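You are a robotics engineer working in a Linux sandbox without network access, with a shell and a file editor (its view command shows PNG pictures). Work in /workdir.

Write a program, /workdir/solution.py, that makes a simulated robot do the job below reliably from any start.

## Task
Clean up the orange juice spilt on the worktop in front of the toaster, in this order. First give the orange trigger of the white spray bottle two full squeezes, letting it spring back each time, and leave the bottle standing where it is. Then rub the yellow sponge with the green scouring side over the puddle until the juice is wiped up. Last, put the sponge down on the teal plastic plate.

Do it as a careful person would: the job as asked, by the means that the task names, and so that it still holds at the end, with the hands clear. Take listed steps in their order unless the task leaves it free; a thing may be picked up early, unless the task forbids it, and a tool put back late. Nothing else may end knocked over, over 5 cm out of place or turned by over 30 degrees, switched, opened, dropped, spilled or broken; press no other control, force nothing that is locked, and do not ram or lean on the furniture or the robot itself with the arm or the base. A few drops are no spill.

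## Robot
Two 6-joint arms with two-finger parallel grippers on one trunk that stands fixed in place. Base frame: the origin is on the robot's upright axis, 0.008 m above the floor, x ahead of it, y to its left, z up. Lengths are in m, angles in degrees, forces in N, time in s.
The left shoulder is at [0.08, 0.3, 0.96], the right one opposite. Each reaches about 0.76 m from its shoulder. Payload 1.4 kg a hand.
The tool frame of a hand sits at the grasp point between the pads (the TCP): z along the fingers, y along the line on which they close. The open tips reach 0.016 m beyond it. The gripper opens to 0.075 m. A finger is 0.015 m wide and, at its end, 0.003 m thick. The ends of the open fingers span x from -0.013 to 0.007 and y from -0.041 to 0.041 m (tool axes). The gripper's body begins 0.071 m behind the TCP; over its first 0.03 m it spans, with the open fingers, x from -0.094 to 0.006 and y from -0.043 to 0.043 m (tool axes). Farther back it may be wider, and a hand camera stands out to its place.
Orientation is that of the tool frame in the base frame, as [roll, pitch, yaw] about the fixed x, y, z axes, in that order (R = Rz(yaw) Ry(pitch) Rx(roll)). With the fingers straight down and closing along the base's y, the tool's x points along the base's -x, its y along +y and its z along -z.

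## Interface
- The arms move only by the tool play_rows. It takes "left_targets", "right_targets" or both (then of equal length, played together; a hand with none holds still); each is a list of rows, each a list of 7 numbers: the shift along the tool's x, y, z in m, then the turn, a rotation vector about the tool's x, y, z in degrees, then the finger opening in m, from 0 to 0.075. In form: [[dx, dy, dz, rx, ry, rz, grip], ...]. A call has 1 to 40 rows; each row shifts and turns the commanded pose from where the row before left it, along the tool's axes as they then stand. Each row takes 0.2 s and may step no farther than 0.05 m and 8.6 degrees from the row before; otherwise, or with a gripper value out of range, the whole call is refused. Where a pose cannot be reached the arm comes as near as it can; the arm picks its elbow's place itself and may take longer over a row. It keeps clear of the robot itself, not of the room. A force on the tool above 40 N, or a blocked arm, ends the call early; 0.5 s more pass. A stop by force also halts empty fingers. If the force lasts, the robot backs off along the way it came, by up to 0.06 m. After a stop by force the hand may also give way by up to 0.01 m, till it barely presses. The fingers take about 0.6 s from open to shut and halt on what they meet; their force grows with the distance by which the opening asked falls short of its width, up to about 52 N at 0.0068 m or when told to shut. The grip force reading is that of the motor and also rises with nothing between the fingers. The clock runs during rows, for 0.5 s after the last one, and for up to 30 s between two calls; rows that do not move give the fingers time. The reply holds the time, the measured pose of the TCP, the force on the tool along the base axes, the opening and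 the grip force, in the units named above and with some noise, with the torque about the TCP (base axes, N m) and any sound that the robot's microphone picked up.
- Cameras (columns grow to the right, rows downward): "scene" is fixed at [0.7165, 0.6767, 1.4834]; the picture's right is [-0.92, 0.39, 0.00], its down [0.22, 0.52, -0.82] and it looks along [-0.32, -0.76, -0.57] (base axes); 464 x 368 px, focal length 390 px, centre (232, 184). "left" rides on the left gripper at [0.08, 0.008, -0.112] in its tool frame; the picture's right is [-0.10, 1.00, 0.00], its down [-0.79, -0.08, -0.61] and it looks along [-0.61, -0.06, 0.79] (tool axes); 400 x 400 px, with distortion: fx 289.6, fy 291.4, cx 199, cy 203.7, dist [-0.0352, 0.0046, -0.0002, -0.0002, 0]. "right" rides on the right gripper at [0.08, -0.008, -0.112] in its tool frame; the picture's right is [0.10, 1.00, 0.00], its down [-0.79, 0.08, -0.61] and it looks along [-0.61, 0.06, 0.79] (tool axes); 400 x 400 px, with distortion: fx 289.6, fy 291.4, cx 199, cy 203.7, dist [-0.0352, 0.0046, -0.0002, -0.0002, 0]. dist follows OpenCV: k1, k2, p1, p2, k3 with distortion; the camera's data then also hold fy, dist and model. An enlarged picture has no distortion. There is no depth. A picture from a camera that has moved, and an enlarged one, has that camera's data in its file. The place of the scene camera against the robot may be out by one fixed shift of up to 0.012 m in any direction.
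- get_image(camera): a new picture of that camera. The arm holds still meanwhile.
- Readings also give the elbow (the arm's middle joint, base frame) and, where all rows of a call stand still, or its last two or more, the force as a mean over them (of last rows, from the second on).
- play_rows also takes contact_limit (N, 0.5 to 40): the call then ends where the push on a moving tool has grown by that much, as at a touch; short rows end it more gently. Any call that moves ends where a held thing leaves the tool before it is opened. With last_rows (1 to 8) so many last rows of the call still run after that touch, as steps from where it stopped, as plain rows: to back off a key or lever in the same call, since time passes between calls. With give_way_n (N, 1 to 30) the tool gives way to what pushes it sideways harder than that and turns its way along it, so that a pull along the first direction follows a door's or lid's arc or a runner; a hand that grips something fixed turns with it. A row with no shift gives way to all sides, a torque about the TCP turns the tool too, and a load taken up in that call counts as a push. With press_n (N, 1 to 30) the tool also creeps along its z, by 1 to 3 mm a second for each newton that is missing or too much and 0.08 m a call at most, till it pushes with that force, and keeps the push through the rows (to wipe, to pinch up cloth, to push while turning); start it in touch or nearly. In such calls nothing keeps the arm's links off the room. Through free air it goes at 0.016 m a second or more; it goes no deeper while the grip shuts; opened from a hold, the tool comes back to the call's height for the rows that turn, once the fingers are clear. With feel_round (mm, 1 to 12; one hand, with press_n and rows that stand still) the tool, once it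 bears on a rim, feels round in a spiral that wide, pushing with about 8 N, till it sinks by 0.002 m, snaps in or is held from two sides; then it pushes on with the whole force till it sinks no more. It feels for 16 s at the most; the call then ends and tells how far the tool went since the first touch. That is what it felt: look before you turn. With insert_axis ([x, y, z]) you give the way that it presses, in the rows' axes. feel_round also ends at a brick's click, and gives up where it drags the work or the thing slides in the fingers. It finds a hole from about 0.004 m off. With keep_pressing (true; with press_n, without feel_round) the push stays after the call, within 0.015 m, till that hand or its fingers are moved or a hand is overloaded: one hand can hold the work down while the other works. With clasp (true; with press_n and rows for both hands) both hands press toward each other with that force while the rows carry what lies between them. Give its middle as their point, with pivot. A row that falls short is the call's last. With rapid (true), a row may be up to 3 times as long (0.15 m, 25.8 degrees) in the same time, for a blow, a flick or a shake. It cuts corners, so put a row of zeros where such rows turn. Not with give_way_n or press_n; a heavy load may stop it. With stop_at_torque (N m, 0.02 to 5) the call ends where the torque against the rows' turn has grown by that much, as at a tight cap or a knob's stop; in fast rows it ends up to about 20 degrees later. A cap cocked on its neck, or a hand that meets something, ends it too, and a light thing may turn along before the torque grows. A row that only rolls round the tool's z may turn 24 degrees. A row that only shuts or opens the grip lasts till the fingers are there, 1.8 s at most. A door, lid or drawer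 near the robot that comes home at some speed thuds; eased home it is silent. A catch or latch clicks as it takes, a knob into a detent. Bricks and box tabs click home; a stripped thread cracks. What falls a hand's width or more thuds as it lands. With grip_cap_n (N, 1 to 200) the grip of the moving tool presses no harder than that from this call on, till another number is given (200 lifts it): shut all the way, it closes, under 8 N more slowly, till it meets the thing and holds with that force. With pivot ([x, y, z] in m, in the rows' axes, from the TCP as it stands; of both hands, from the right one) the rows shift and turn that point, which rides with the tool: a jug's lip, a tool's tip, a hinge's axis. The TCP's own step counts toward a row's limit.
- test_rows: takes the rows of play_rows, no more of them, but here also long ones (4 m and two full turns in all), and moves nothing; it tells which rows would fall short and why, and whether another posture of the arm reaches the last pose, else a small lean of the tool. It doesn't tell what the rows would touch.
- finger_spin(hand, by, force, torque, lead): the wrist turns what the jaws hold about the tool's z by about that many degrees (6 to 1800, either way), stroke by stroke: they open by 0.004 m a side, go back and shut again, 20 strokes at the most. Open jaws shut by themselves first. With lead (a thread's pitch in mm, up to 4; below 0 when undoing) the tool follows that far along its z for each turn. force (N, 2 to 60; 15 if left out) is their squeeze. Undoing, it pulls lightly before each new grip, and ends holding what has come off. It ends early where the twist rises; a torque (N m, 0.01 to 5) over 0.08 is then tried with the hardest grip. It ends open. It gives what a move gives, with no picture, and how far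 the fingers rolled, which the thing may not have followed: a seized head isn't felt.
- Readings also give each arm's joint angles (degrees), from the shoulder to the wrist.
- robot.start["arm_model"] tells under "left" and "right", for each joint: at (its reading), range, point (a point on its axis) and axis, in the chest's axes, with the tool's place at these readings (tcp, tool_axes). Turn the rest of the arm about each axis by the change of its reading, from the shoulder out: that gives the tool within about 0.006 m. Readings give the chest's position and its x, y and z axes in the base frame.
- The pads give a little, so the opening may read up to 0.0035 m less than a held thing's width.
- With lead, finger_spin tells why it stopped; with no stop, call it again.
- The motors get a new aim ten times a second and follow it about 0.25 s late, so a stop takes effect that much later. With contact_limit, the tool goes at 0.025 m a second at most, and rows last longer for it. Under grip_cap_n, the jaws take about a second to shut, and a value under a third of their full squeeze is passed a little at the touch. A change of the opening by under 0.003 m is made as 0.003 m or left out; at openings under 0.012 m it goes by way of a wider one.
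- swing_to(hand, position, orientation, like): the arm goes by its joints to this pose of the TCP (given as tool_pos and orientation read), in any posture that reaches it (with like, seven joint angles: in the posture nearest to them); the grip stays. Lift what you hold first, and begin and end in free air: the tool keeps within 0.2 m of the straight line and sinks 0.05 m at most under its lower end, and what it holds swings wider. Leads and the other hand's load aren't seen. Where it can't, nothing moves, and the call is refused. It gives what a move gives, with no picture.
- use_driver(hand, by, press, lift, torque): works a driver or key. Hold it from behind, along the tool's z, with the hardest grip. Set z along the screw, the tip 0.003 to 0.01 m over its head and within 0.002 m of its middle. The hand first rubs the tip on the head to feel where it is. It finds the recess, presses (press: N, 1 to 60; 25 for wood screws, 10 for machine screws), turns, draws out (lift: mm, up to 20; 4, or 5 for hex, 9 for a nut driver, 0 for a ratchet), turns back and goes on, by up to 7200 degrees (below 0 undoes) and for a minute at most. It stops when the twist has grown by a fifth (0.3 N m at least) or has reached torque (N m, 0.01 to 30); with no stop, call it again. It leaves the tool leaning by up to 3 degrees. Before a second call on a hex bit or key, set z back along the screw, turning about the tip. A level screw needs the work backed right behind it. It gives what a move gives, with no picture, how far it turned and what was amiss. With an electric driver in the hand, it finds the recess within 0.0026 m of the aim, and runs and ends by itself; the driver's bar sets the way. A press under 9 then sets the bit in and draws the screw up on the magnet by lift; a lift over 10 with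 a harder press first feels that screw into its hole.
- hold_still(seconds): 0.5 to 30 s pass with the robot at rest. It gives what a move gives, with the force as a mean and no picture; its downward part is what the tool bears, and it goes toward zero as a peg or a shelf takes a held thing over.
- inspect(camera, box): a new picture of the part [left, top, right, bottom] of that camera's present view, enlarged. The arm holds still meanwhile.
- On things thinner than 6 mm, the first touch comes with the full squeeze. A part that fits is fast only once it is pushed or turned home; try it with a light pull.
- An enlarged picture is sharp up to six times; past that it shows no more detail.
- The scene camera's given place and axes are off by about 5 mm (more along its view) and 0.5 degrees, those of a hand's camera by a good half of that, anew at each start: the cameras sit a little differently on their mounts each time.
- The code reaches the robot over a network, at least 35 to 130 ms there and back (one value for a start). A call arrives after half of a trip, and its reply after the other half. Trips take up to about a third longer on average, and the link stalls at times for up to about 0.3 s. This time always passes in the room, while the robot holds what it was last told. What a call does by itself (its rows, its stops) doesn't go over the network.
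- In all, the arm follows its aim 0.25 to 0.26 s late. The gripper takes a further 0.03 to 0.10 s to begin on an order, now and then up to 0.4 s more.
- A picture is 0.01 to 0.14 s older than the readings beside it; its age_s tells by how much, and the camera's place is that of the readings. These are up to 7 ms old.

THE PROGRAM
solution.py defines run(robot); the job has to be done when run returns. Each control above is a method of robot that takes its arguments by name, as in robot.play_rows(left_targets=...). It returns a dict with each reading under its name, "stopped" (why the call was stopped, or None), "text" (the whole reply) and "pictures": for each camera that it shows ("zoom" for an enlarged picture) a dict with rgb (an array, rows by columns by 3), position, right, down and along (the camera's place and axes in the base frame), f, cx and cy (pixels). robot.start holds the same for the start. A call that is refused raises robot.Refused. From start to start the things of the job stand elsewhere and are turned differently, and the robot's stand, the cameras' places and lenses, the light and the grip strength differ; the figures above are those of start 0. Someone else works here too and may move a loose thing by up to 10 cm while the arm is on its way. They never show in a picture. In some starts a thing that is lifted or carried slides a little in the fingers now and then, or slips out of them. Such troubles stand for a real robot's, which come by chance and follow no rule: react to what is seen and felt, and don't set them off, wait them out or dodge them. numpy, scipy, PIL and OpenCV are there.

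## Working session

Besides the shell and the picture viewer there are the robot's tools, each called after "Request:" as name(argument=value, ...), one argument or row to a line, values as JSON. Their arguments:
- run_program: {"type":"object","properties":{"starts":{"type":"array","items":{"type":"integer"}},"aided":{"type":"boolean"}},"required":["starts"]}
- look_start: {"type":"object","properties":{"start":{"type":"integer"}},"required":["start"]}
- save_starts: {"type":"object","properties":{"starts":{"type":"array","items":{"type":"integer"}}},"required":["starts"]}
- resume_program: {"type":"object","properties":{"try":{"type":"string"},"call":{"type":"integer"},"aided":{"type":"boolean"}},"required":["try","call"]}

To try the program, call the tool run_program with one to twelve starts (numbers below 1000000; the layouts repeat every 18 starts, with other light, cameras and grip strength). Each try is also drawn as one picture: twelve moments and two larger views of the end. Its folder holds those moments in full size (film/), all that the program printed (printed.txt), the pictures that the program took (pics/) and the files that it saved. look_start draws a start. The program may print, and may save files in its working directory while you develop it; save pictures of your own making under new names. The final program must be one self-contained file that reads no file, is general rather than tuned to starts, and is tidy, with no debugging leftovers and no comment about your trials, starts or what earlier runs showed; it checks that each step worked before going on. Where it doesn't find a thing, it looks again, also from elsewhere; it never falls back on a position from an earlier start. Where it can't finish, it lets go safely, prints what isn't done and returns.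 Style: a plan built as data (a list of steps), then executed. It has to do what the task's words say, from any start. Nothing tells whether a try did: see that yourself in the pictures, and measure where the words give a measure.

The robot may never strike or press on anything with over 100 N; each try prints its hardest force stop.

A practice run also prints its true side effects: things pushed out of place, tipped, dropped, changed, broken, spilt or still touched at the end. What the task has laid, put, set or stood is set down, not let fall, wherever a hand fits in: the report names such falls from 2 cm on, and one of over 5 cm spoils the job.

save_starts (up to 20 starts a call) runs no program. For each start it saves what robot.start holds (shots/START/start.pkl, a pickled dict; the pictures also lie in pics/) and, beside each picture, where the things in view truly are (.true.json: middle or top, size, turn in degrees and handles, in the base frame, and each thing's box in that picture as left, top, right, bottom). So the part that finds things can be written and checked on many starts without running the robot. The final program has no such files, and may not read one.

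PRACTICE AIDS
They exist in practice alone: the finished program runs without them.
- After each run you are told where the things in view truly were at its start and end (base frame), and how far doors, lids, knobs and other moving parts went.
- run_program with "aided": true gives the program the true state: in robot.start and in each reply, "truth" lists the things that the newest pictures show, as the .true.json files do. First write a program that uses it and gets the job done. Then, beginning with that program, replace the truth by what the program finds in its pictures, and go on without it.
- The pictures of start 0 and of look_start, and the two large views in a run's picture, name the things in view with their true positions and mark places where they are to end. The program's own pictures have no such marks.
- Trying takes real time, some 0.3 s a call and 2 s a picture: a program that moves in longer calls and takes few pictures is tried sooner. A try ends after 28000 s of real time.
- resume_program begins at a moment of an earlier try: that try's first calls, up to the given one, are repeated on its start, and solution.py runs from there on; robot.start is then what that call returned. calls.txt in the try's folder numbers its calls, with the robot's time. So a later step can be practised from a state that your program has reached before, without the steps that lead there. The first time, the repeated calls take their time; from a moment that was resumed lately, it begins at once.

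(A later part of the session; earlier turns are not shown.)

```bash
cd /workdir/dev && cat parts/d_job.py
```

```text
# ---------------------------------------------------------------- poses of the hands

TRIGGER_GRIP = np.array([0.0155, 0.0, -0.013])      # between neck and trigger, from the collar's foot
TRIGGER_TOLERANCE = np.array([0.003, 0.0025, 0.003])
PULLED = (0.036, 0.053)                             # finger openings with the trigger pulled home
STAND_OFF = 0.1
FINGERTIP = np.array([0.0056, 0.0, 0.0155])
SPONGE_GRIP = 0.043
MARGIN = np.array([0.035, 0.04, 0.0])               # wiped round the juice: along the arm, and across
CARRY, PRESS = 0.05, 0.02                           # how far the sponge is lifted, and aimed into the worktop
ON_PLATE = 0.04                                     # how far the sponge may end from the plate's middle


def trigger_pose(head, side, back):
    """Fingers that come from a side of the head and are that far back from closing on it."""
    axes = head.axes @ hand_axes(side, -8)
    return head.place + head.axes @ (TRIGGER_GRIP - towards(side) * back) - axes[:, 2] * 0.008, axes


def holding_pose(middle, heading, dip):
    """Fingers that hold the sponge across its width."""
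    return middle - towards(heading) * 0.012 + UP * 0.008, hand_axes(heading, dip)


def touching_pose(spot, heading, dip):
    axes = hand_axes(heading, dip)
    return spot - axes @ FINGERTIP, axes


def raised(pose, up, back=0.0):
    place, axes = pose
    return place + UP * up - towards(heading_of(axes[:, 2])) * back, axes


def through(stations, speed):
    return [pose for a, b in zip(stations, stations[1:]) for pose in straight(a, b, speed)]


def lies_flat(sponge):
    return abs(sponge.axes[2, 2]) > 0.8


# ---------------------------------------------------------------- the job

class Job:
    """What is known of the worktop, and what the steps of the plan do and check."""

    def __init__(self, robot):
        self.robot = robot
        self.troubles = Failed, robot.Refused, ValueError, cv2.error
        self.arms = self.wiper, self.watcher = Arm(robot, "left"), Arm(robot, "right")
        self.sprayer = self.watcher
        self.camera = View(robot.start["pictures"]["scene"])
        self.worktop = USUAL_WORKTOP
        self.head = self.plate = self.sponge = None
        self.puddle = self.juice = None         # points of all the juice, and of what is left
        self.lookout = self.watched = None      # from where the free hand sees the puddle, and how
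        self.side = None                        # the side of the head from which the fingers come
        self.dip = self.level = None            # how the sponge is held, and its middle's height on the worktop
        self.offset = np.zeros(3)               # from where the scene camera shows a thing to where the hand finds it
        self.in_sight = self.sprung_back = False
        self.squeezes = self.wipes = 0
        for arm in self.arms:
            back = arm.place - towards(arm.bearing(arm.place)) * 0.02
            arm.way_out = at_height(back, max(back[2], self.worktop + 0.05)), arm.axes

    # ------------------------------------------------------------ getting about

    def clearance(self, middles, radii):
        """The least gap between balls and the bottle or the plate."""
        gaps = [1.0]
        for thing, radius, top in ((self.head, BOTTLE_RADIUS, BOTTLE_HEIGHT), (self.plate, PLATE_RADIUS + 0.02, PLATE_HEIGHT)):
            if thing:
                gaps.append((np.maximum(flat_distance(middles, thing.place) - radius,
                                        middles[:, 2] - self.worktop - top) - radii).min())
        return min(gaps)

    def possible(self, arm, poses):
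        return arm.reaches(poses, 3) and all(self.clearance(*hand_balls(*pose)) > 0.005 for pose in poses)

    def covered(self, arm, pose, points):
        """Share of the points that an arm in this pose hides from the scene camera."""
        middles, radii = arm.balls(*pose)
        rays, offsets = points - self.camera.origin, middles - self.camera.origin
        shares = np.clip(offsets @ rays.T / (rays ** 2).sum(axis=1), 0, 1)
        gaps = np.linalg.norm(offsets[:, None] - shares[..., None] * rays, axis=2) - radii[:, None]
        return np.clip(1 - gaps.min(axis=0) / 0.04, 0, 1).mean()

    def rest_pose(self, arm, bearing):
        return at_height(arm.base + towards(bearing) * 0.25, self.worktop + 0.19), hand_axes(bearing, 45)

    def travel(self, arm, end):
        """Go through free air: directly if that way is clear, else with the hand drawn in."""
        start = arm.aim, arm.aim_axes
        way = arm.arc(start, end)
        gaps = [self.clearance(*hand_balls(*pose)) for pose in [start] + way]
        if min(gaps) < min(0.05, gaps[0], gaps[-1]) - 0.002:
            first, last = (self.rest_pose(arm, arm.bearing(place + axes @ arm.kinematics.wrist))
                           for place, axes in (start, end))
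            way = arm.arc(start, first) + arm.arc(first, last) + arm.arc(last, end)
        if not arm.follow(way) and np.linalg.norm(arm.place - end[0]) > 0.03:
            raise Failed(f"the {arm.side} arm was held up on its way")

    def withdraw(self, arm):
        """Let go and get clear."""
        if arm is self.wiper and self.holds_sponge():
            arm.move(at_height(arm.aim, self.level), speed=0.04)
        if arm.opening < OPEN:
            arm.grip(OPEN)
        if arm.way_out:
            arm.move(*arm.way_out, speed=0.08)
            arm.way_out = None

    def park(self, arm):
        """Let go, and rest where the arm hides the least from the scene camera."""
        self.withdraw(arm)
        middle = self.camera.on_level(self.camera.centre, self.worktop)
        places = [middle] + [thing.place for thing in (self.head, self.plate, self.sponge) if thing]
        points = np.vstack([place + ring(radius, 0, 8) for place in places for radius in (0.04, 0.1)])
        poses = [self.rest_pose(arm, np.copysign(bearing, arm.base[1])) for bearing in range(0, 91, 15)]
        pose = min(poses, key=lambda pose: round(self.covered(arm, pose, points), 2))
        if np.linalg.norm(pose[0] - arm.aim) > 0.03:
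            self.travel(arm, pose)

    def park_both(self):
        for arm in self.arms:
            self.park(arm)

    def hands_clear(self):
        return all(arm.width > OPEN - 0.005 and arm.place[2] > self.worktop + 0.1
                   and self.clearance(*hand_balls(arm.place, arm.axes)) > 0.02 for arm in self.arms)

    # ------------------------------------------------------------ looking

    def scene(self):
        return SceneView(self.robot, self.arms)

    def views(self):
        """Pictures from one place after another: the scene camera's, then those of the free hands."""
        yield self.scene()
        for bearing, arm in product((-20, 10, -50, 40), self.arms):
            if arm.opening == OPEN:
                self.withdraw(arm)
                self.travel(arm, self.rest_pose(arm, bearing * np.sign(arm.base[1])))
                yield self.scene()
                yield HandView(arm)

    def search(self, name, find, *known):
        for view in self.views():
            found = find(view, self.worktop, *known)
            if found is not None:
                return found
        raise Failed(f"the {name} is nowhere to be seen")

    def survey(self):
        """Find the things, and the worktop's height from the size at which the plate shows."""
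        self.plate = self.search("plate", find_plate)
        self.park_both()
        self.plate = self.search("plate", find_plate)
        self.worktop = self.plate.place[2]
        self.head = self.search("spray bottle", find_head)
        self.juice = self.puddle = self.search("juice", find_puddle, self.head)
        self.wiper, self.watcher = sorted(self.arms, key=lambda arm: flat_distance(arm.base, self.plate.place))

    def surveyed(self):
        return self.puddle is not None

    def stains(self, place):
        """Points of each orange stain round a place, as the camera of the free hand shows them."""
        self.travel(self.watcher, self.lookout)
        view = HandView(self.watcher).enlarged(place, 0.1)
        return [view.on_level(np.argwhere(stain)[:, ::-1], self.worktop)
                for _, stain in patches(view, juice_mask(view), self.worktop, 1e-5, 0.01)]

    def watch_juice(self):
        """Note where the free hand's camera shows the puddle, so that it can tell later what is left."""
        middle = self.puddle.mean(axis=0)
        for veer in (0, -15, 15):
            self.lookout = self.rest_pose(self.watcher, self.watcher.bearing(middle) + veer)
            near = [stain for stain in self.stains(middle) if flat_distance(stain.mean(axis=0), middle) < 0.14]
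            self.watched = max(near, key=len, default=None)
            if self.juice_in_sight():
                break

    def juice_in_sight(self):
        return self.watched is not None and np.ptp(self.watched, axis=0).max() > 0.6 * np.ptp(self.puddle, axis=0).max()

    # ------------------------------------------------------------ the spray bottle

    def look_at_head(self, leeway=0.015):
        """Find the head with the hand's camera, and see whether the trigger is at rest."""
        view = HandView(self.sprayer)
        head = fit_head(view, self.head.place, [turn(UP * self.head.heading)])
        self.in_sight = head is not None and flat_distance(head.place, self.head.place) < leeway
        if not self.in_sight:
            raise Failed("the spray head is not where it was seen")
        tip = view.silhouette(head.posed(TRIGGER[1:])) & ~view.hidden
        self.head, self.sprung_back = head, view.coloured("orange")[tip].sum() > 0.5 * tip.sum()

    def reach_head(self):
        """Come from the side, with the arm that can do so best."""
        def ease(way):
            slack = min(way[0].kinematics.slack(*trigger_pose(self.head, way[1], back)) for back in (STAND_OFF, 0))
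            return min(slack, 22) - 10 * flat_distance(way[0].base, self.head.place)

        self.park(self.sprayer)
        self.head = self.search("spray bottle", find_head)
        arm, side = self.sprayer, self.side = max(product(self.arms, (-90, 90)), key=ease)
        if not arm.reaches([trigger_pose(self.head, side, back) for back in (STAND_OFF, 0)]):
            raise Failed("the trigger is out of reach")
        self.travel(arm, trigger_pose(self.head, side, STAND_OFF))
        self.look_at_head(leeway=0.06)
        arm.way_out = trigger_pose(self.head, side, STAND_OFF)
        arm.home_in(lambda: trigger_pose(self.head, side, 0.035), self.look_at_head, (0.005, 0.003, 0.007))

    def head_in_sight(self):
        return self.in_sight

    def line_up(self):
        self.sprayer.home_in(lambda: trigger_pose(self.head, self.side, 0), self.look_at_head, TRIGGER_TOLERANCE)

    def trigger_ready(self):
        return self.sprung_back and self.sprayer.is_at(trigger_pose(self.head, self.side, 0), TRIGGER_TOLERANCE + 0.001)

    def squeeze(self):
        """Close the fingers on trigger and neck till they stall, and open them again."""
        arm, clicks = self.sprayer, self.sprayer.clicks
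        self.sprung_back = False
        arm.grip(PULLED[0] - 0.006, grip_cap_n=38)
        self.squeezes += PULLED[0] < arm.width < PULLED[1] and (arm.clicks > clicks or arm.squeeze > 20)
        arm.grip(OPEN)

    def leave_bottle(self):
        self.park(self.sprayer)
        self.head = self.search("spray bottle", find_head)

    def bottle_stands(self):
        return abs(self.head.place[2] - self.worktop - COLLAR_FOOT) < 0.05 and self.head.axes[2, 2] > 0.95

    # ------------------------------------------------------------ picking up the sponge

    def steepest_dip(self):
        """The steepest hold in which the sponge still gets to the puddle's far side and the plate."""
        arm = self.wiper
        far_side = self.puddle[flat_distance(self.puddle, arm.base).argmax()]
        places = [at_height(far_side - towards(arm.bearing(far_side)) * 0.015, self.worktop + 0.015),
                  at_height(self.plate.place, self.worktop + 0.015 + CARRY)]
        return next((dip for dip in range(54, 42, -2)
                     if arm.reaches([holding_pose(place, arm.bearing(place), dip) for place in places], 3)), 42)

    def lengthwise(self, sponge):
        bearing = self.wiper.bearing(sponge.place)
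        return bearing + wrap(sponge.heading - bearing, 180)

    def dip_for(self, sponge, steepest):
        """The dip of fingers that can take and lift the sponge; None if there is none."""
        for dip in range(steepest, 41, -2) if lies_flat(sponge) else ():
            pose = holding_pose(at_height(sponge.place, self.worktop + 0.015), self.lengthwise(sponge), dip)
            if self.possible(self.wiper, [pose, raised(pose, 0.04)]):
                return dip
        return None

    def can_touch(self, poses):
        """Like possible, for fingertips on the sponge, which may pass closely over the plate."""
        return self.wiper.reaches(poses, 3) and self.possible(self.wiper, [raised(pose, 0.02) for pose in poses])

    def fingertips_on(self, spot, heading):
        """The steepest fingers that can touch a spot from above; None if there are none."""
        poses = (touching_pose(spot, heading, dip) for dip in range(51, 29, -3))
        return next((pose for pose in poses if self.can_touch([pose])), None)

    def has_room(self, place, now):
        """Whether the sponge can be slid from where it is now to a place, clear of things and of the edge."""
        across = np.cross(UP, unit(self.plate.place - self.puddle.mean(axis=0)))
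        outward = -across * np.sign(across @ self.plate.place)
        overhang = [(point - self.plate.place) @ outward for point in (place, now)]
        gaps = [self.clearance(at_height(point, self.worktop)[None], 0.045) for point in (place, now)]
        return overhang[0] <= max(0.04, overhang[1]) and gaps[0] >= min(0, gaps[1])

    def slide_for(self, sponge, steepest):
        """Poses in which two fingertips press on the sponge, pull it, and turn it till it can be taken."""
        bearing = self.wiper.bearing(sponge.place)
        top = sponge.place + UP * (np.abs(sponge.axes[2]) @ SPONGE_SIZE) / 2
        if lies_flat(sponge):
            slides = sorted(product((0, 0.04, 0.08, 0.12, 0.16), range(-90, 91, 30), range(-75, 76, 15)),
                            key=lambda slide: 500 * slide[0] + 0.1 * abs(slide[1]) + abs(slide[2]))
        else:
            veer = wrap(heading_of(sponge.axes[:, 2]) - bearing, 180)
            slides = [(0.05, veer, 0), (0.05, veer + 180, 0)]
        for pull, veer, twist in slides:
            away = towards(bearing + veer)
            outcomes = [sponge._replace(place=sponge.place - away * pull * share, axes=turn(UP * twist * share) @ sponge.axes)
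                        for share in (0.65, 1.0)]
            if lies_flat(sponge) and not all(self.dip_for(outcome, steepest) for outcome in outcomes):
                continue
            if not all(self.has_room(outcome.place, sponge.place) for outcome in outcomes):
                continue
            trail = away * (0.012 if pull and lies_flat(sponge) else 0.0)
            for heading in bearing - twist * np.array([0.5, 0.25, 0.75, 0, 1]):
                stations = [self.fingertips_on(top + trail, heading),
                            self.fingertips_on(top + trail - away * pull, heading),
                            self.fingertips_on(top + turn(UP * twist) @ trail - away * pull, heading + twist)]
                if all(stations) and self.can_touch(through(stations, 0.1)):
                    return stations
        raise Failed("the sponge is out of reach")

    def look_at_sponge(self, leeway=0.02):
        """Find the sponge with the hand's camera; any lean that it seems to have is the hand's own."""
        arm = self.wiper
        sponge = find_sponge(HandView(arm), self.worktop, LEVEL_LIES)
        if not sponge or flat_distance(sponge.place, self.sponge.place) > leeway:
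            raise Failed("the sponge is not where it was seen")
        tips = arm.place + arm.axes @ FINGERTIP
        righting = turn(np.degrees(np.cross(sponge.axes @ sponge.axes[2].round(), UP)))
        self.sponge = sponge._replace(place=tips + righting @ (sponge.place - tips), axes=righting @ sponge.axes)

    def slide(self, stations):
        """The soft wrist lets pressing fingers creep outward, so they are aimed that much short."""
        arm, planned = self.wiper, self.sponge.place
        arm.way_out = arm.aim, arm.aim_axes
        arm.settle(*raised(stations[0], 0.03, 0.025), tolerance=0.005, speed=0.1)
        self.look_at_sponge()
        stations = [(place + self.sponge.place - planned, axes) for place, axes in stations]
        arm.grip(0.04)
        arm.settle(*raised(stations[0], 0.01), tolerance=0.003)
        pressed = [raised(station, -0.018, 0.008) for station in stations]
        arm.follow(through([(arm.aim, arm.aim_axes), *pressed, raised(stations[-1], 0.02)], 0.04))
        arm.grip(OPEN)

    def take(self, dip):
        """The open fingers are little wider than the sponge, so they are lined up just over it."""
        arm = self.wiper

        def hold():
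            return holding_pose(self.sponge.place, self.lengthwise(self.sponge), dip)

        arm.way_out = arm.aim, arm.aim_axes
        arm.home_in(lambda: raised(hold(), 0.042, 0.015), self.look_at_sponge, 0.012)
        arm.home_in(lambda: raised(hold(), 0.028), self.look_at_sponge, (0.005, 0.0016, 0.005))
        arm.way_out = raised(hold(), 0.07, 0.035)
        arm.settle(*hold())
        if not arm.is_at(hold(), 0.008):
            raise Failed("the fingers did not get down beside the sponge")
        arm.grip(SPONGE_GRIP)
        self.dip, self.level = dip, self.sponge.place[2] + arm.place[2] - hold()[0][2]
        if self.holds_sponge():
            arm.settle(*raised((arm.place, arm.axes), 0.025), tries=1)

    def nudge(self):
        """With shut fingers, push the sponge from the plate's rim to whichever side it is more on."""
        arm, distance = self.wiper, flat_distance(self.sponge.place, self.plate.place)
        outward = unit(at_height(self.sponge.place - self.plate.place, 0))
        first, last = (distance + 0.07, 0.04) if distance < PLATE_RADIUS else (distance - 0.07, PLATE_RADIUS + 0.05)
        spots = [self.plate.place + self.offset + outward * radius + UP * (PLATE_HEIGHT + lift)
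                 for radius, lift in ((first, 0.015), (PLATE_RADIUS, 0.012), (last, 0))]
        stations = [self.fingertips_on(spot, arm.bearing(spot)) for spot in spots]
        if not all(stations):
            raise Failed("the sponge lies on the plate's rim, out of reach")
        self.travel(arm, raised(stations[0], 0.06, 0.04))
        arm.grip(0.015)
        arm.settle(*stations[0], tolerance=0.003)
        arm.follow(through([(arm.aim, arm.aim_axes), *stations[1:], raised(stations[-1], 0.07, 0.04)], 0.04))

    def locate_sponge(self):
        """Find the sponge and the plate; a sponge that has landed on the plate's rim is pushed off that."""
        for nudges_left in (2, 1, 0):
            self.park(self.wiper)
            self.plate = self.search("plate", find_plate)
            self.sponge = self.search("sponge", find_sponge, ALL_LIES)
            if not (nudges_left and ON_PLATE < flat_distance(self.sponge.place, self.plate.place) < PLATE_RADIUS + 0.035):
                break
            self.nudge()

    def pick_up(self):
        """Take the sponge; where it lies too far away or askew for that, slide it first."""
        arm = self.wiper
        self.locate_sponge()
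        steepest, place = self.steepest_dip(), self.sponge.place
        if flat_distance(place, self.plate.place) < PLATE_RADIUS:
            raise Failed("the sponge cannot be taken off the plate")
        for slides in range(5):
            bearing, reach = arm.bearing(place), min(flat_distance(place, arm.base) - 0.07, 0.58)
            self.travel(arm, (at_height(arm.base + towards(bearing) * reach, self.worktop + 0.12), hand_axes(bearing, 46)))
            self.look_at_sponge(leeway=0.25)
            if slides == 0 and flat_distance(self.sponge.place, place) < 0.04:
                self.offset = self.sponge.place - place
            if dip := self.dip_for(self.sponge, steepest):
                return self.take(dip)
            self.slide(self.slide_for(self.sponge, steepest))
            place = arm.place
        raise Failed("the sponge does not come to lie where it can be taken")

    def holds_sponge(self):
        return self.wiper.opening == SPONGE_GRIP and self.wiper.squeeze > 2.0

    # ------------------------------------------------------------ wiping

    def sponge_over(self, place, lift):
        return holding_pose(at_height(place, self.level + lift), self.wiper.bearing(place), self.dip)

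    def nearest_possible(self, place, lift, refuge):
        """The sponge over a place, or as little as need be from there towards a refuge."""
        for share in np.linspace(0, 1, 21):
            pose = self.sponge_over(place + (refuge - place) * share, max(lift, 0))
            if self.possible(self.wiper, [pose]):
                return raised(pose, min(lift, 0))
        raise Failed("the sponge cannot be brought where it has to go")

    def carry(self, stations, speed):
        """Take the sponge through poses. After a stop, go straight to the last one if it is still held."""
        arm = self.wiper
        for way in (stations, stations[-1:], stations[-1:]):
            arrived = arm.follow(through([(arm.aim, arm.aim_axes), *way], speed))
            arm.way_out = raised((at_height(arm.aim, self.level), arm.aim_axes), 0.09, 0.04)
            if not self.holds_sponge():
                raise Slipped("the sponge slipped out of the fingers")
            if arrived or arm.is_at(stations[-1], 0.012):
                return
        raise Failed("the arm was held up with the sponge")

    def wipe(self):
        """Rub to and fro over the juice and a margin round it, wider each time, then look what is left."""
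        self.head = find_head(self.scene(), self.worktop) or self.head
        middle = self.juice.mean(axis=0)
        frame = turn(UP * self.wiper.bearing(middle))
        refuge = middle - frame[:, 0] * 0.06
        along, across, _ = np.maximum(np.abs((self.juice - middle) @ frame).max(axis=0) + MARGIN - SPONGE_SIZE / 2, 0.025)
        corners = [middle + self.offset + frame @ [lane * along, side * (across + 0.008 * self.wipes), 0]
                   for lane, side in ((-1, 1), (-1, -1), (0, -1), (0, 1), (1, 1), (1, -1))]
        strokes = [self.nearest_possible(corner, -PRESS, refuge) for corner in corners + corners[-2::-1]]
        above = self.nearest_possible(corners[0], 0.025, refuge)
        aside = self.puddle.mean(axis=0) + unit(self.plate.place - self.puddle.mean(axis=0)) * 0.16
        self.carry([above], 0.1)
        self.carry(strokes * 2 + [above], 0.07)
        self.carry([raised(above, CARRY - 0.025), self.nearest_possible(aside, CARRY, self.wiper.base)], 0.1)
        self.wipes += 1
        was = self.watched.mean(axis=0)
        extent = flat_distance(self.watched, was).max() + 0.015
        left = [stain for stain in self.stains(was) if flat_distance(stain.mean(axis=0), was) < extent]
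        self.juice = np.vstack([np.zeros((0, 3))] + left) + self.puddle.mean(axis=0) - was

    def wiped_up(self):
        return len(self.juice) == 0

    # ------------------------------------------------------------ putting the sponge away

    def lower_onto_plate(self):
        arm = self.wiper
        self.plate = find_plate(self.scene(), self.worktop) or self.plate
        for _ in range(4):
            aimed = self.plate.place
            self.carry([self.nearest_possible(aimed, CARRY, arm.base)], 0.1)
            self.plate = find_plate(HandView(arm), self.level - SPONGE_SIZE[2] / 2) or self.search("plate", find_plate)
            if flat_distance(self.plate.place, aimed) < 0.02:
                break
        above = self.nearest_possible(self.plate.place, CARRY, arm.base)
        self.carry([above, raised(above, -CARRY - 0.006, 0.005)], 0.04)

    def put_on_plate(self):
        """Set the sponge down and look where it lies; one that has slipped may be on the plate, too."""
        with suppress(Slipped):
            self.lower_onto_plate()
        self.wiper.grip(OPEN)
        self.locate_sponge()

    def sponge_on_plate(self):
        return flat_distance(self.sponge.place, self.plate.place) < ON_PLATE and lies_flat(self.sponge)

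    def give_up(self):
        """Free the hands and take them clear; a sponge that is still held goes on the plate."""
        with suppress(*self.troubles):
            if self.holds_sponge():
                self.put_on_plate()
        for arm in self.arms:
            with suppress(*self.troubles):
                self.park(arm)


# ---------------------------------------------------------------- the plan

Step = namedtuple("Step", "goal act check tries needs", defaults=[3, None])

BY_THE_HEAD = Step("bring a hand to the spray head", Job.reach_head, Job.head_in_sight, 5)
AT_TRIGGER = Step("put the fingers round the trigger", Job.line_up, Job.trigger_ready, 4, needs=BY_THE_HEAD)
SPRING_BACK = Step("let the trigger spring back", Job.line_up, lambda job: job.sprung_back, needs=BY_THE_HEAD)
SPONGE_IN_HAND = Step("pick up the sponge", Job.pick_up, Job.holds_sponge, 5)
PLAN = [
    Step("raise the hands out of the way", Job.park_both, Job.hands_clear),
    Step("find the plate, the spray bottle and the juice", Job.survey, Job.surveyed, 2),
    BY_THE_HEAD,
    AT_TRIGGER,
    Step("give the trigger its first squeeze", Job.squeeze, lambda job: job.squeezes >= 1, needs=AT_TRIGGER),
    SPRING_BACK,
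    Step("give the trigger its second squeeze", Job.squeeze, lambda job: job.squeezes >= 2, needs=AT_TRIGGER),
    SPRING_BACK,
    Step("leave the bottle standing", Job.leave_bottle, Job.bottle_stands),
    Step("get the juice into a hand camera's view", Job.watch_juice, Job.juice_in_sight, 2),
    SPONGE_IN_HAND,
    Step("wipe up the juice", Job.wipe, Job.wiped_up, 6, needs=SPONGE_IN_HAND),
    Step("put the sponge down on the plate", Job.put_on_plate, Job.sponge_on_plate, 5, needs=SPONGE_IN_HAND),
    Step("take the hands clear", Job.park_both, Job.hands_clear),
]


def execute(step, job):
    """Try a step till its check holds; what it needs is done again if that has come undone."""
    for _ in range(step.tries):
        if step.needs and not step.needs.check(job):
            execute(step.needs, job)
        try:
            step.act(job)
            if step.check(job):
                return
            trouble = "its check did not hold"
        except job.troubles as error:
            trouble = str(error)
        print(f"{step.goal}: {trouble}")
    raise Failed(f"could not {step.goal}")


def run(robot):
    job = Job(robot)
    for number, step in enumerate(PLAN):
        try:
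            execute(step, job)
        except Failed as error:
            job.give_up()
            print(f"Stopped: {error}. Not done:", "; ".join(left.goal for left in PLAN[number:]))
            return
    print("Done: sprayed twice, wiped up the juice and put the sponge on the plate.")
```

```bash
cd /workdir/dev && cat parts/c_vision.py
```

```text
# ---------------------------------------------------------------- pictures

def grown(mask, pixels):
    size = 2 * int(round(pixels)) + 1
    disc = cv2.getStructuringElement(cv2.MORPH_ELLIPSE, (size, size))
    return cv2.dilate(mask.astype(np.uint8), disc) > 0


def closed(mask, pixels):
    return ~grown(~grown(mask, pixels), pixels)


def opened(mask, pixels):
    square = np.ones((pixels, pixels), bool)
    return binary_opening(mask, square)


def joined(mask, seeds):
    """Those connected parts of a mask that hold a seed."""
    labels = cv2.connectedComponents(mask.astype(np.uint8))[1]
    return np.isin(labels, labels[mask & seeds])


def peak(values, pixels):
    return cv2.dilate(values, np.ones((2 * pixels + 1,) * 2, np.uint8))


def blobs(mask):
    """(area, middle, mask) of each connected part, the largest first."""
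    count, labels, stats, middles = cv2.connectedComponentsWithStats(mask.astype(np.uint8))
    areas = stats[:, cv2.CC_STAT_AREA]
    order = sorted(range(1, count), key=lambda i: -areas[i])[:40]
    return [(areas[i], middles[i], labels == i) for i in order if areas[i] >= 6]


class View:
    """A picture without distortion and colour cast, and the camera that took it."""

    def __init__(self, picture, cast=None):
        rgb, self.f = picture["rgb"], picture["f"]
        self.centre = np.array([picture["cx"], picture["cy"]])
        self.origin = np.array(picture["position"], float)
        self.axes = np.column_stack([picture["right"], picture["down"], picture["along"]])
        if "dist" in picture:
            ideal, real = (np.array([[self.f, 0, self.centre[0]], [0, fy, self.centre[1]], [0, 0, 1]])
                           for fy in (self.f, picture.get("fy", self.f)))
            rgb = cv2.undistort(rgb, real, np.array(picture["dist"], float), None, ideal)
        smooth = cv2.GaussianBlur(rgb.astype(np.float32), (0, 0), 0.9)
        self.logs = np.log(smooth + 8)
        self.light = smooth.mean(axis=2)
        red, blue = (self.logs[..., channel] - self.logs[..., 1] for channel in (0, 2))
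        if cast is None:
            plain = (self.light >= np.median(self.light)) & (np.hypot(red, blue) < 0.3)
            cast = (np.median(red[plain]), np.median(blue[plain])) if plain.any() else (0, 0)
        self.cast, self.red, self.blue = cast, red - cast[0], blue - cast[1]
        self.hidden = np.ones(self.light.shape, bool)
        self.hidden[2:-2, 2:-2] = False

    def depth(self, points):
        return (points - self.origin) @ self.axes[:, 2]

    def project(self, points):
        local = (points - self.origin) @ self.axes
        return self.centre + self.f * local[..., :2] / np.maximum(local[..., 2:], 0.005)

    def ray(self, pixels):
        return (pixels - self.centre) / self.f @ self.axes[:, :2].T + self.axes[:, 2]

    def on_level(self, pixels, height):
        rays = self.ray(np.asarray(pixels, float))
        return self.origin + rays * (height - self.origin[2]) / rays[..., 2:]

    def scale(self, point):
        """Pixels per metre at a point."""
        return self.f / max(self.depth(point), 0.02)

    def box(self, point, radius):
        """The part of the picture that shows all within a radius of a point."""
        size = np.array(self.light.shape[::-1])
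        half = np.clip(radius * self.scale(point) * size / size[1], size / 12, size / 2)
        middle = np.clip(self.project(point), half, size - half)
        return [int(edge) for edge in (*(middle - half), *(middle + half))]

    def silhouette(self, parts):
        """Mask of convex parts, each given by its corner points."""
        mask = np.zeros(self.light.shape, np.uint8)
        for part in parts:
            pixels = np.clip(self.project(part), -5000, 5000).round().astype(np.int32)
            cv2.fillConvexPoly(mask, cv2.convexHull(pixels), 1)
        return mask > 0

    def behind(self, middles, radii, point):
        """Mask of those balls that are nearer than a point."""
        mask = np.zeros(self.light.shape, np.uint8)
        for middle, radius in zip(middles, radii):
            if 0.05 < self.depth(middle) < self.depth(point):
                cv2.circle(mask, [int(value) for value in self.project(middle)], int(radius * self.scale(middle)), 1, -1)
        return mask > 0

    def coloured(self, colour):
        """Mask of a colour, with its rim where the colour has half its strength."""
        red, blue = self.red, self.blue
        r, g, b = (np.exp(self.logs[..., 1] + tint) for tint in (red, 0, blue))
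        teal = (red < -0.2) & (blue > 0.36 * red) & (blue < 0.2) & (self.light > 50)
        greenish = (red < -0.1) & (blue < -0.15 * red) & (blue > 3.5 * red)
        paleness = self.light / np.median(self.light[teal]) if teal.sum() > 300 else 0.55
        green = greenish & (blue < (0.85 * paleness - 0.12) * red)
        if colour == "orange":
            sure, strength = (red > 0.2) & (red - blue > 0.42) & (red > 0.55 * peak(red, 12)), r - (g + b) / 2
        elif colour == "yellow":
            sure, strength = (red >= -0.2) & (blue < -0.22) & (red < -0.5 * blue), np.minimum(r, g) - b
        elif colour == "teal":
            sure, strength = (teal | greenish & (red < -0.2)) & ~green, g - r
        elif colour == "green":
            sure, strength = joined(opened(green, 3), (red < -0.17) & (blue < -0.17)), g - np.maximum(r, b)
        elif colour == "dark green":
            sure, strength = opened(green & (paleness < 0.53), 7), (g - np.maximum(r, b)) * green
        elif colour == "lit green":
            sure, strength = opened(green & (paleness > 0.25), 7), (g - np.maximum(r, b)) * green
        else:
            sure, strength = joined(opened(greenish, 3), (red < -0.17) & (red + blue < -0.34)), g - r
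        sure = opened(sure, 2)
        rim = grown(sure, 2) & (strength > 0.47 * peak(strength * sure, 4))
        return closed(rim | ~grown(~sure, 4), 1) & ~self.hidden

    def outline(self, mask, count=150):
        """Evenly spread points of a mask's rim, without those where something hides it."""
        rims = cv2.findContours(mask.astype(np.uint8), cv2.RETR_EXTERNAL, cv2.CHAIN_APPROX_NONE)[0]
        points = np.vstack([np.zeros((0, 2), int)] + [rim[:, 0] for rim in rims])
        points = points[~grown(self.hidden, 3)[points[:, 1], points[:, 0]]]
        return points[::max(1, len(points) // count)].astype(float)


# ---------------------------------------------------------------- shapes of the things

def ring(radius, height, count=32):
    return np.array([towards(360 * i / count) * radius + UP * height for i in range(count)])


def drum(radius, low, high):
    return np.vstack([ring(radius, low), ring(radius, high)])


def prism(profile, half_width):
    return np.array([[x, y, z] for x, z in profile for y in (-half_width, half_width)])


def sponge_layer(low, high, rounding=0.008):
    half = SPONGE_SIZE[:2] / 2 - rounding
    return np.vstack([ring(rounding, z, 12) + [sx * half[0], sy * half[1], 0]
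                      for sx, sy, z in product((-1, 1), (-1, 1), (low, high))])


def head_covers(eye):
    """The head's white parts in front of its orange ones, as seen from eye."""
    flank = [(-0.018, 0.029), (0.012, 0.030), (0.045, 0.0395), (0.045, 0.06), (-0.018, 0.058)]
    covers = [np.array([[x, np.copysign(0.011, eye[1]), z] for x, z in flank])]
    if eye[2] < 0:
        covers.append(NECK)
    elif eye[2] > 0.06:
        covers += [HEAD_TOP, HEAD_TAIL] if eye[0] < 0 else [HEAD_TOP]
    return covers


Shape = namedtuple("Shape", "parts covers", defaults=[lambda eye: []])
# The spray head's origin lies in the foot of its collar, with x along the nozzle.
TRIGGER = [prism([(0.0407, 0.0112), (0.0472, 0.0112), *end], 0.007)
           for end in ([(0.033, 0.035), (0.040, 0.0365)], [(0.040, -0.0084), (0.0447, -0.0084)])]
NOZZLE = prism(product((0.045, 0.058), (0.0422, 0.0575)), 0.0077)
NECK = drum(0.0138, -0.03, 0.0015)
HEAD_TOP = prism([(-0.018, 0.058), (0.045, 0.06)], 0.011)
HEAD_TAIL = prism([(-0.018, 0.029), (-0.018, 0.058), (-0.031, 0.054), (-0.04, 0.021), (-0.034, 0.018)], 0.011)
SPRAY_HEAD = Shape({"orange": [drum(0.0165, 0, 0.0165), drum(0.0108, 0.015, 0.0283), NOZZLE, *TRIGGER]}, head_covers)
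SPONGE = Shape({"green": [sponge_layer(0.0093, 0.0148)], "all": [sponge_layer(-0.0148, 0.0148)]})
PLATE = Shape({"teal": [np.vstack([ring(PLATE_RADIUS, PLATE_HEIGHT, 48), ring(0.065, 0.002)])]})


class Seen(namedtuple("Seen", "place axes match")):
    """The pose of a thing, and how well its shape matched the picture (0 to 1)."""

    @property
    def heading(self):
        return heading_of(self.axes[:, 0])

    def posed(self, parts):
        return [part @ self.axes.T + self.place for part in parts]

    def covers(self, shape, view):
        return self.posed(shape.covers(self.axes.T @ (view.origin - self.place)))


def rim_distance(view, points, parts):
    """Signed distance, in pixels, of picture points from the silhouette of convex parts."""
    nearest = np.full(len(points), np.inf)
    for part in parts:
        pixels = view.project(part)
        hull = pixels[cv2.convexHull(pixels.astype(np.float32), returnPoints=False)[:, 0]]
        edges = np.roll(hull, -1, axis=0) - hull
        normals = edges[:, ::-1] * [1, -1] / (np.linalg.norm(edges, axis=1, keepdims=True) + 1e-12)
        nearest = np.minimum(nearest, (points @ normals.T - (hull * normals).sum(axis=1)).max(axis=1))
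    return nearest + 0.5


def fit_shape(view, shape, masks, guess, orientations, lean=0):
    """Pose in which a shape's outlines match those of the masks; None if there is none.

    The view's doubt tells how far the guess may be off in height, and the orientations in tilt;
    lean adds to the latter. The fewer orientations there are, the more their headings are trusted.
    """
    outlines = {colour: view.outline(mask) for colour, mask in masks.items()}
    if min(len(points) for points in outlines.values()) < 15:
        return None
    tolerance = 1.0 + 0.0005 * view.scale(guess)
    first = next(iter(shape.parts))

    def posed(x, axes):
        return Seen(guess + x[:3] / 1000, turn([x[3], x[4], 0]) @ turn(UP * x[5]) @ axes, 0.0)

    def misfit(x, axes):
        seen = posed(x, axes)
        covers = seen.covers(shape, view)
        return np.concatenate([np.maximum(rim_distance(view, outlines[colour], seen.posed(parts)),
                                          1 - rim_distance(view, outlines[colour], covers))
                               for colour, parts in shape.parts.items()]) / tolerance

    def residuals(x, axes, softness):
        errors = misfit(x, axes) / softness
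        return np.r_[0.5 * np.sign(errors) * np.sqrt(np.log1p(errors ** 2)),
                     x[2] / 1000 / view.doubt[0], x[3:5] / (view.doubt[1] + lean), x[5] / (4 * len(orientations) ** 2)]

    def solve(x, axes, softness, rounds):
        return least_squares(residuals, x, args=(axes, softness), method="lm", max_nfev=rounds), axes

    def rough_fit(axes):
        drawn = view.project(np.mean([part.mean(axis=0) for part in shape.parts[first]], axis=0) @ axes.T + guess)
        shift = (view.ray(outlines[first].mean(axis=0)) - view.ray(drawn)) * view.depth(guess)
        return solve(np.r_[shift * 1000, 0, 0, 0], axes, 5, 100)

    rough = sorted(map(rough_fit, orientations), key=lambda entry: entry[0].cost)[:3]
    rough.append(solve(np.zeros(6), orientations[0], 3, 100))
    fit, axes = min((solve(fit.x, axes, 1, 300) for fit, axes in rough), key=lambda entry: entry[0].cost)
    seen = posed(fit.x, axes)
    drawn = view.silhouette(seen.posed(shape.parts[first])) & ~view.silhouette(seen.covers(shape, view)) & ~view.hidden
    filled = masks[first][drawn].mean() if drawn.any() else 0.0
    match = min(filled, np.mean(np.abs(misfit(fit.x, axes)) < 1.5))
    return seen._replace(match=match) if match > GOOD_MATCH else None


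# ---------------------------------------------------------------- cameras

def take_picture(robot, camera, box):
    if box is None:
        return robot.get_image(camera=camera)["pictures"][camera]
    return robot.inspect(camera=camera, box=box)["pictures"]["zoom"]


class SceneView(View):
    """A new picture of the fixed camera."""

    doubt = (0.01, 0.5)

    def __init__(self, robot, arms, box=None, cast=None):
        super().__init__(take_picture(robot, "scene", box), cast)
        self.robot, self.arms = robot, arms

    def enlarged(self, point, radius):
        """A new, enlarged picture round a point, with the arms in front of it marked as hidden."""
        view = SceneView(self.robot, self.arms, self.box(point, radius), self.cast)
        for arm in self.arms:
            view.hidden |= view.behind(*arm.balls(arm.place, arm.axes), point)
        return view


FINGER_OUTLINE = np.array([[-0.0439, 0.038, -0.036], [-0.0055, 0.038, 0.0154], [0.0056, 0.038, 0.0155],
                           [0.0056, 0.0402, 0.0155], [0.0082, 0.0438, -0.0148], [0.0095, 0.0486, -0.031]])
FINGER_ROOT = np.array([[-0.09, 0.038, -0.071], [0.013, 0.038, -0.071], [0.013, 0.066, -0.071]])
PALM = np.array(list(product((-0.094, 0.015), (-0.12, 0.12), (-0.062, -0.1))))
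MOUNT_SHIFTS = np.array(list(product(np.arange(-7, 7.1, 0.5), np.arange(-7, 7.1, 0.5), range(-11, 12)))) / 1000


class HandView(View):
    """A new picture of a hand's camera, whose place is set right by the open fingers in it."""

    doubt = (0.03, 2.5)

    def __init__(self, arm, box=None, cast=None):
        super().__init__(take_picture(arm.robot, arm.side, box), cast)
        self.arm = arm

        def fingers(points):
            return [(points - [0, (OPEN - arm.width) / 2, 0]) * [1, side, 1] @ arm.axes.T + arm.place
                    for side in (-1, 1)]

        if box is None and arm.width > OPEN - 0.001:
            votes = sum(self.edge_votes(start, end) for finger in fingers(FINGER_OUTLINE)
                        for start, end in zip(finger, finger[1:]))
            arm.mount_votes = votes if arm.mount_votes is None else arm.mount_votes + votes
        if arm.mount_votes is not None:
            self.origin = self.origin - self.axes @ MOUNT_SHIFTS[np.argsort(arm.mount_votes)[-8:]].mean(axis=0)
        gripper = (fingers(FINGER_OUTLINE[:5]) + fingers(np.vstack([FINGER_OUTLINE[[0, 4, 5]], FINGER_ROOT]))
                   + [PALM @ arm.axes.T + arm.place])
        self.hidden |= grown(self.silhouette(gripper), 2)

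    def edge_votes(self, start, end):
        """Contrast across a straight edge, for each shift that the camera may have on its mount."""
        edge = self.project(end) - self.project(start)
        count = int(min(np.linalg.norm(edge), 25)) + 1
        points = start + (end - start) * (np.arange(count)[:, None] + 0.5) / count
        pixels = self.project(points + (MOUNT_SHIFTS @ self.axes.T)[:, None])
        sides = [cv2.remap(self.logs, (pixels + side * unit([-edge[1], edge[0]])).astype(np.float32), None,
                           cv2.INTER_LINEAR) for side in (-1, 1)]
        return np.sqrt(np.linalg.norm(sides[0] - sides[1], axis=-1)).sum(axis=1)

    def enlarged(self, point, radius):
        if radius * self.scale(point) > 105:
            return self
        return HandView(self.arm, self.box(point, radius), self.cast)


# ---------------------------------------------------------------- finding things

GOOD_MATCH = 0.62
# How the sponge may lie, and how far it may lean from that.
LEVEL_LIES = [(turn([*tilt, 0]), 0) for tilt in ((0, 0), (90, 0), (-90, 0), (180, 0), (0, 90), (0, -90))]
ALL_LIES = LEVEL_LIES + [(turn([roll, 0, 0]), 15) for roll in (25, -25)]


def patches(view, mask, height, least, most):
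    """(place, mask) of the blobs that, at this height, would be of that area and near the robot."""
    found = []
    for area, middle, blob in blobs(mask):
        place = view.on_level(middle, height)
        if view.depth(place) > 0 and 0.25 < np.hypot(*place[:2]) < 0.95 and least < area / view.scale(place) ** 2 < most:
            found.append((place, blob))
    return found


def fit_head(view, guess, orientations):
    scale, mask = view.scale(guess), np.zeros_like(view.hidden)
    for area, middle, blob in blobs(closed(view.coloured("orange"), 0.002 * scale)):
        if np.linalg.norm(middle - view.project(guess + UP * 0.025)) < 0.085 * scale and 2e-5 < area / scale ** 2 < 3e-3:
            mask |= blob
    mask = joined(mask, view.red > 0.6 * (view.red * mask).max())
    return fit_shape(view, SPRAY_HEAD, {"orange": mask}, guess, orientations)


def find_head(view, worktop):
    """The bottle's spray head; orange over a white neck and an orange label is tried first."""
    orange = view.coloured("orange")

    def likeness(guess):
        label, neck, head = (view.silhouette([drum(*size) + at_height(guess, worktop)])
                             for size in ((0.035, 0.03, 0.1), (0.02, 0.13, 0.17), (0.05, 0.2, 0.26)))
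        areas = [orange[part].sum() / view.scale(guess) ** 2 for part in (label, head)]
        whiteness = (view.light * ~orange)[neck].sum() / (neck.sum() + 1)
        return whiteness ** 4 * np.clip(areas, [2e-4, 0], [1e-3, 3e-4]).prod()

    guesses = [at_height(place, worktop + COLLAR_FOOT)
               for height, least, most in ((COLLAR_FOOT + 0.02, 5e-4, 0.01), (0.05, 2e-3, 0.03))
               for place, _ in patches(view, grown(orange, 4), worktop + height, least, most)]
    for guess in sorted(guesses, key=likeness, reverse=True)[:5]:
        seen = fit_head(view.enlarged(guess + UP * 0.025, 0.09), guess, [turn(UP * yaw) for yaw in range(0, 360, 30)])
        if seen:
            return seen
    return None


def find_plate(view, worktop):
    for place, _ in patches(view, view.coloured("teal"), worktop + 0.01, 0.001, 0.06)[:2]:
        near = view.enlarged(place, 0.16)
        for guess, teal in patches(near, near.coloured("teal"), worktop + 0.01, 0.001, 0.06)[:1]:
            near.hidden |= grown(closed(near.coloured("green") | near.coloured("yellow"), 4), 1)
            seen = fit_shape(near, PLATE, {"teal": teal}, at_height(guess, worktop), [np.eye(3)])
            if seen:
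                return seen
    return None


def sponge_patches(view, worktop):
    """(place, masks) of green patches with the yellow beside them.

    Daylight makes the green look teal, and shade makes the plate look green, so several masks are tried.
    """
    yellow = view.coloured("yellow")
    for colour in ("green or teal", "green", "dark green", "lit green"):
        for place, green in patches(view, view.coloured(colour), worktop + 0.025, 1e-4, 0.016)[:2]:
            scale = view.scale(place)
            beside = cv2.distanceTransform((~green).astype(np.uint8), cv2.DIST_L2, 3) < 0.07 * scale
            whole = joined(closed(green | yellow & beside, 1 + 0.002 * scale) & ~view.hidden, green)
            if colour != "green or teal" or (whole & yellow).sum() > 0.03 * whole.sum():
                yield place, {"all": whole, "green": green}


def find_sponge(view, worktop, lies):
    """The sponge in one of these lies; it is taken to lean only where that matches clearly better."""
    for place, _ in sponge_patches(view, worktop):
        near, fits = view.enlarged(place, 0.1), []
        for (lie, lean), (guess, masks) in product(lies, sponge_patches(near, worktop)):
            middle = near.on_level(near.project(guess), worktop + np.abs(lie[2]) @ SPONGE_SIZE / 2)
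            if seen := fit_shape(near, SPONGE, masks, middle, [turn(UP * yaw) @ lie for yaw in (0, 45, 90, 135)], lean):
                fits.append((seen.match - 0.005 * lean, seen))
                if fits[-1][0] > 0.88:
                    break
        if fits:
            return max(fits, key=lambda entry: entry[0])[1]
    return None


def juice_mask(view):
    """Where a picture of the worktop is more orange than most of it, apart from the sponge's yellow."""
    red, blue = (tint - np.median(tint[~view.hidden]) for tint in (view.red, view.blue))
    sponge = grown(opened((red - blue > 0.7) & (red < -0.45 * blue), 3), 6)
    return opened((red - blue > 0.15) & (red > 0.045) & (red > -0.3 * blue) & ~sponge & ~view.hidden, 3)


def find_puddle(view, worktop, head):
    """Points of the juice: an orange patch, apart from the bottle, with plain worktop all round it."""
    bottle = view.silhouette([drum(BOTTLE_RADIUS, 0, BOTTLE_HEIGHT) + head.place - UP * COLLAR_FOOT])
    tint, candidates = view.red - view.blue, []
    for place, blob in patches(view, (tint > 0.29) & (view.red > 0.13) & ~bottle & ~view.hidden, worktop, 2e-4, 0.03):
        around = grown(blob, 0.03 * view.scale(place)) & ~grown(blob, 0.01 * view.scale(place))
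        light = np.median(view.light[blob])
        plain = (tint < np.median(tint[blob]) - 0.2) & (view.light > 0.65 * light) & (view.light < 2 * light)
        if plain[around].mean() > 0.6:
            candidates.append((plain[around].mean() * np.sqrt(blob.sum()) / view.scale(place), blob))
    if not candidates:
        return None
    return view.on_level(np.argwhere(max(candidates, key=lambda entry: entry[0])[1])[:, ::-1], worktop)
```

```bash
cd /workdir && cat dev/mk.sh dev/dbg.py dev/inj.py dev/sc.py dev/tv.sh dev/mkinj.py dev/q10.py; ls runs | tail -30
```

```text
cd /workdir/dev; cat parts/a_head.py parts/b_arm.py parts/c_vision.py parts/d_job.py > lib.py; cat lib.py "$@" > ../solution.py; python3 -c "import ast;ast.parse(open('/workdir/solution.py').read())"


import pickle as _pk, time as _tm
np.set_printoptions(suppress=True,linewidth=220,precision=4)
class Spy:
    def __init__(s,r): s._r=r; s.start=r.start; s.Refused=r.Refused; s.log=[('start',{},r.start)]; s.txt=[]
    def __getattr__(s,n):
        def f(**k):
            r=getattr(s._r,n)(**k); s.log.append((n,k,r))
            if n=='play_rows':
                sd='left' if 'left_targets' in k else 'right'
                ex=[l for l in r['text'].split('\n') if not l.startswith(('time','left_','right_','chest')) and 'joints allow' not in l]
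                s.say(f"#{len(s.log)-1} t={r['time']} {sd[0]} n={len(k[sd+'_targets'])}",r[sd+'_tool_pos'],'F',r[sd+'_force'],'w',r[sd+'_gripper_width'],r[sd+'_grasp_force'],'q',[round(x) for x in r[sd+'_joint angles']],{a:b for a,b in k.items() if 'targets' not in a} or '',r['stopped'] or '',ex or '')
            else: s.say(f"#{len(s.log)-1}",n,*k.values())
            return r
        return f
    def say(s,*a): s.txt.append(' '.join(str(x) for x in a))
    def close(s):
        open('trace.txt','w').write('\n'.join(s.txt)+'\n'); _pk.dump(s.log,open('log.pkl','wb'))
def thing(r,name):
    return next((t for t in r.get('truth') or [] if t['name'].endswith(name)),None)
_fit=fit_shape
def fit_shape(view,shape,masks,guess,ors,*a):
    global GOOD_MATCH
    g=GOOD_MATCH; GOOD_MATCH=-1; t0=_tm.process_time(); f=_fit(view,shape,masks,guess,ors,*a); GOOD_MATCH=g
    nm={'orange':'spray bottle','teal':'plate'}.get(next(iter(shape.parts)),'sponge'); t=thing(_spy.log[-1][2],nm) or {}
    ex=''
    if f and nm=='spray bottle' and isinstance(view,HandView):
        a=_job.sprayer; ex='pad '+str((f.axes.T@(a.place+a.axes[:,2]*.008-f.place)*1e3).round(1))
    if f: say('   > fit',nm,type(view).__name__[0],f.place,'yaw',round(f.heading,1),'up',f.axes[:,2].round(2),'m',round(f.match,2),ex,f'{_tm.process_time()-t0:.1f}s','|',t.get('centre',''),t.get('yaw',''),t.get('tilt',''))
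    else: say('   > fit',nm,None)
    return f if f and f.match>g else None
_ex=execute
def execute(step,job):
    global _job
    _job=job; say('==',step.goal); return _ex(step,job)
_print=print
def print(*a): _print(*a); say('!!',*a)
_run=run
def run(robot):
    global say,_spy
    _spy=spy=Spy(robot); say=spy.say
    try: _run(spy)
    finally: spy.close()
_js=Job.stains
def _js2(self,e):
    r=_js(self,e); say('   > stains',[(len(x),x.mean(0)[:2].round(3).tolist(),np.ptp(x,axis=0)[:2].round(3).tolist()) for x in r[:4]],'expected',e); return r
Job.stains=_js2
_ls=Job.look_at_sponge
def _ls2(self,*a,**k):
    _ls(self,*a,**k); a=self.wiper; say('     tips',(turn(UP*self.lengthwise(self.sponge)).T@(a.place+a.axes@FINGERTIP-self.sponge.place)*1e3).round(1),self.sponge.place)
Job.look_at_sponge=_ls2
import os,zlib
PLAN[2:9]=[]
_follow=Arm.follow; _state={}
def _f2(self,poses,openings=None,**o):
    j=_job
    if openings is None and self is j.wiper and j.holds_sponge() and not _state.get('done'):
        for i,(p,ax) in enumerate(poses):
            mid=p+towards(heading_of(ax[:,2]))*.012; _state['n']=_state.get('n',0)+1
            kind,val=_state['sc']
            if kind=='row' and _state['n']>=val or kind=='plate' and j.wiped_up() and flat_distance(mid,_state['plate'])<val+.01:
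                _state['done']=1
                _follow(self,poses[:i+1]); say('INJECT slip',kind,val); self.grip(OPEN); self.move(self.aim+UP*.03); self.grip(SPONGE_GRIP); self.move(self.aim-UP*.02)
                return False
    return _follow(self,poses,openings,**o)
Arm.follow=_f2
_run2=run
def run(robot):
    key=tuple(np.round(robot.start['pictures']['scene']['position'],3).tolist())
    _state.clear(); _state['sc']=SC[key]; _state['plate']=np.array(PL[key]); _print('scenario',_state['sc'])
    _run2(robot)
SC={(0.046, 0.7, 1.992): ('plate', 0.085), (0.575, 0.596, 1.687): ('plate', 0.07), (0.502, 0.61, 1.787): ('row', 42), (-0.853, 0.938, 2.05): ('plate', 0.1), (0.682, 0.621, 1.612): ('plate', 0.12), (0.436, 0.762, 1.552): ('plate', 0.105), (-0.006, 0.52, 1.544): ('plate', 0.09), (0.259, 0.502, 1.767): ('plate', 0.075), (0.124, -0.316, 1.761): ('plate', 0.06), (0.768, 0.605, 1.505): ('plate', 0.045), (0.045, 0.485, 1.71): ('plate', 0.128), (0.67, 0.552, 1.695): ('plate', 0.11)}
PL={(0.046, 0.7, 1.992): [0.652, 0.252, 0.931], (0.575, 0.596, 1.687): [0.678, 0.245, 0.929], (0.502, 0.61, 1.787): [0.545, 0.363, 0.912], (-0.853, 0.938, 2.05): [0.295, 0.566, 0.917], (0.682, 0.621, 1.612): [0.608, 0.226, 0.917], (0.436, 0.762, 1.552): [0.525, 0.276, 0.919], (-0.006, 0.52, 1.544): [0.563, 0.252, 0.931], (0.259, 0.502, 1.767): [0.542, 0.284, 0.917], (0.124, -0.316, 1.761): [0.568, 0.284, 0.913], (0.768, 0.605, 1.505): [0.533, 0.208, 0.929], (0.045, 0.485, 1.71): [0.557, 0.298, 0.927], (0.67, 0.552, 1.695): [0.485, 0.272, 0.914]}
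sed 's/ F \[[^]]*\]//; s/; the commanded pose is now the measured one//; s/stopped in row/STOP/' $1/trace.txt | if [ -z "$2" ]; then sed 's/ q \[[^]]*\]//'; else cat; fi | cut -c1-190 | awk '/get_image|inspect/{p=$1; next} /^   >/{print p $0; next} {print}' | awk '/fit sponge/{if($1==l)next; l=$1} {print}'
import pickle,json,numpy as np,sys,glob
sc=eval(sys.argv[1]); SC={};PL={}
for s,v in sc.items():
    d=pickle.load(open(f'/workdir/shots/{s}/start.pkl','rb')); key=tuple(np.round(d['pictures']['scene']['position'],3).tolist()); SC[key]=v
    for s2 in range(s%18,100,18):
      for f in glob.glob(f'/workdir/shots/{s2}/pics/*.true.json'):
        t=json.load(open(f)); t=t if isinstance(t,list) else t.get('things',t)
        for x in t:
            if x['name'].endswith('plate'): PL[key]=x['centre']
    assert key in PL,s
open('sc.py','w').write(f'SC={SC}\nPL={PL}\n')
from rp import *
import re
A=[]
for run in sorted(sum((glob.glob(f'/workdir/runs/{p}*') for p in sys.argv[1:]),[])):
    T=open(run+'/trace.txt').read(); L=pickle.load(open(run+'/log.pkl','rb'))
    v=lambda s:np.array([float(x) for x in s.replace(',',' ').split()])
    m=re.search(r'fit sponge S \[(.*?)\].*\| \[(.*?)\]',T); sc,tr=v(m[1]),v(m[2])
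    h=v(re.search(r'tips \[.*?\] \[(.*?)\]',T)[1])
    W=T[T.index('== wipe'):]; i=int(re.search(r'#(\d+) get_image right',W)[1])
    if 'INJECT' in T[:T.index(f'#{i} get')]: continue
    t=thing(L[i][2],'sponge'); r=L[i-1][2]
    if not t: continue
    ax=Rotation.from_euler('xyz',r['left_orientation'],degrees=True).as_matrix(); b=heading_of(ax[:,2])
    mid=np.array(r['left_tool_pos'])+towards(b)*.012-UP*.008
    F=turn(UP*b); need=((mid-t['centre'])-(sc-tr))@F*1e3; est=(h-sc)@F*1e3
    print(run[14:],need[:2].round(),est[:2].round(),'lift',round((t['centre'][2]-tr[2])*1e3)); A.append(np.r_[need[:2],(need-est)[:2]])
A=np.array(A); print(A.mean(0),A.std(0),np.abs(A).max(0))
018_start40104
018_start50105
018_start600106
018_start700107
018_start8108
018_start9109
019_start37
019_start38
019_start39
019_start40
019_start41
019_start42
019_start43
019_start45
019_start46
019_start47
019_start48
019_start49
020_start37
020_start39
020_start40
020_start41
020_start42
020_start43
020_start44
020_start45
020_start46
020_start47
020_start48
020_start49
```

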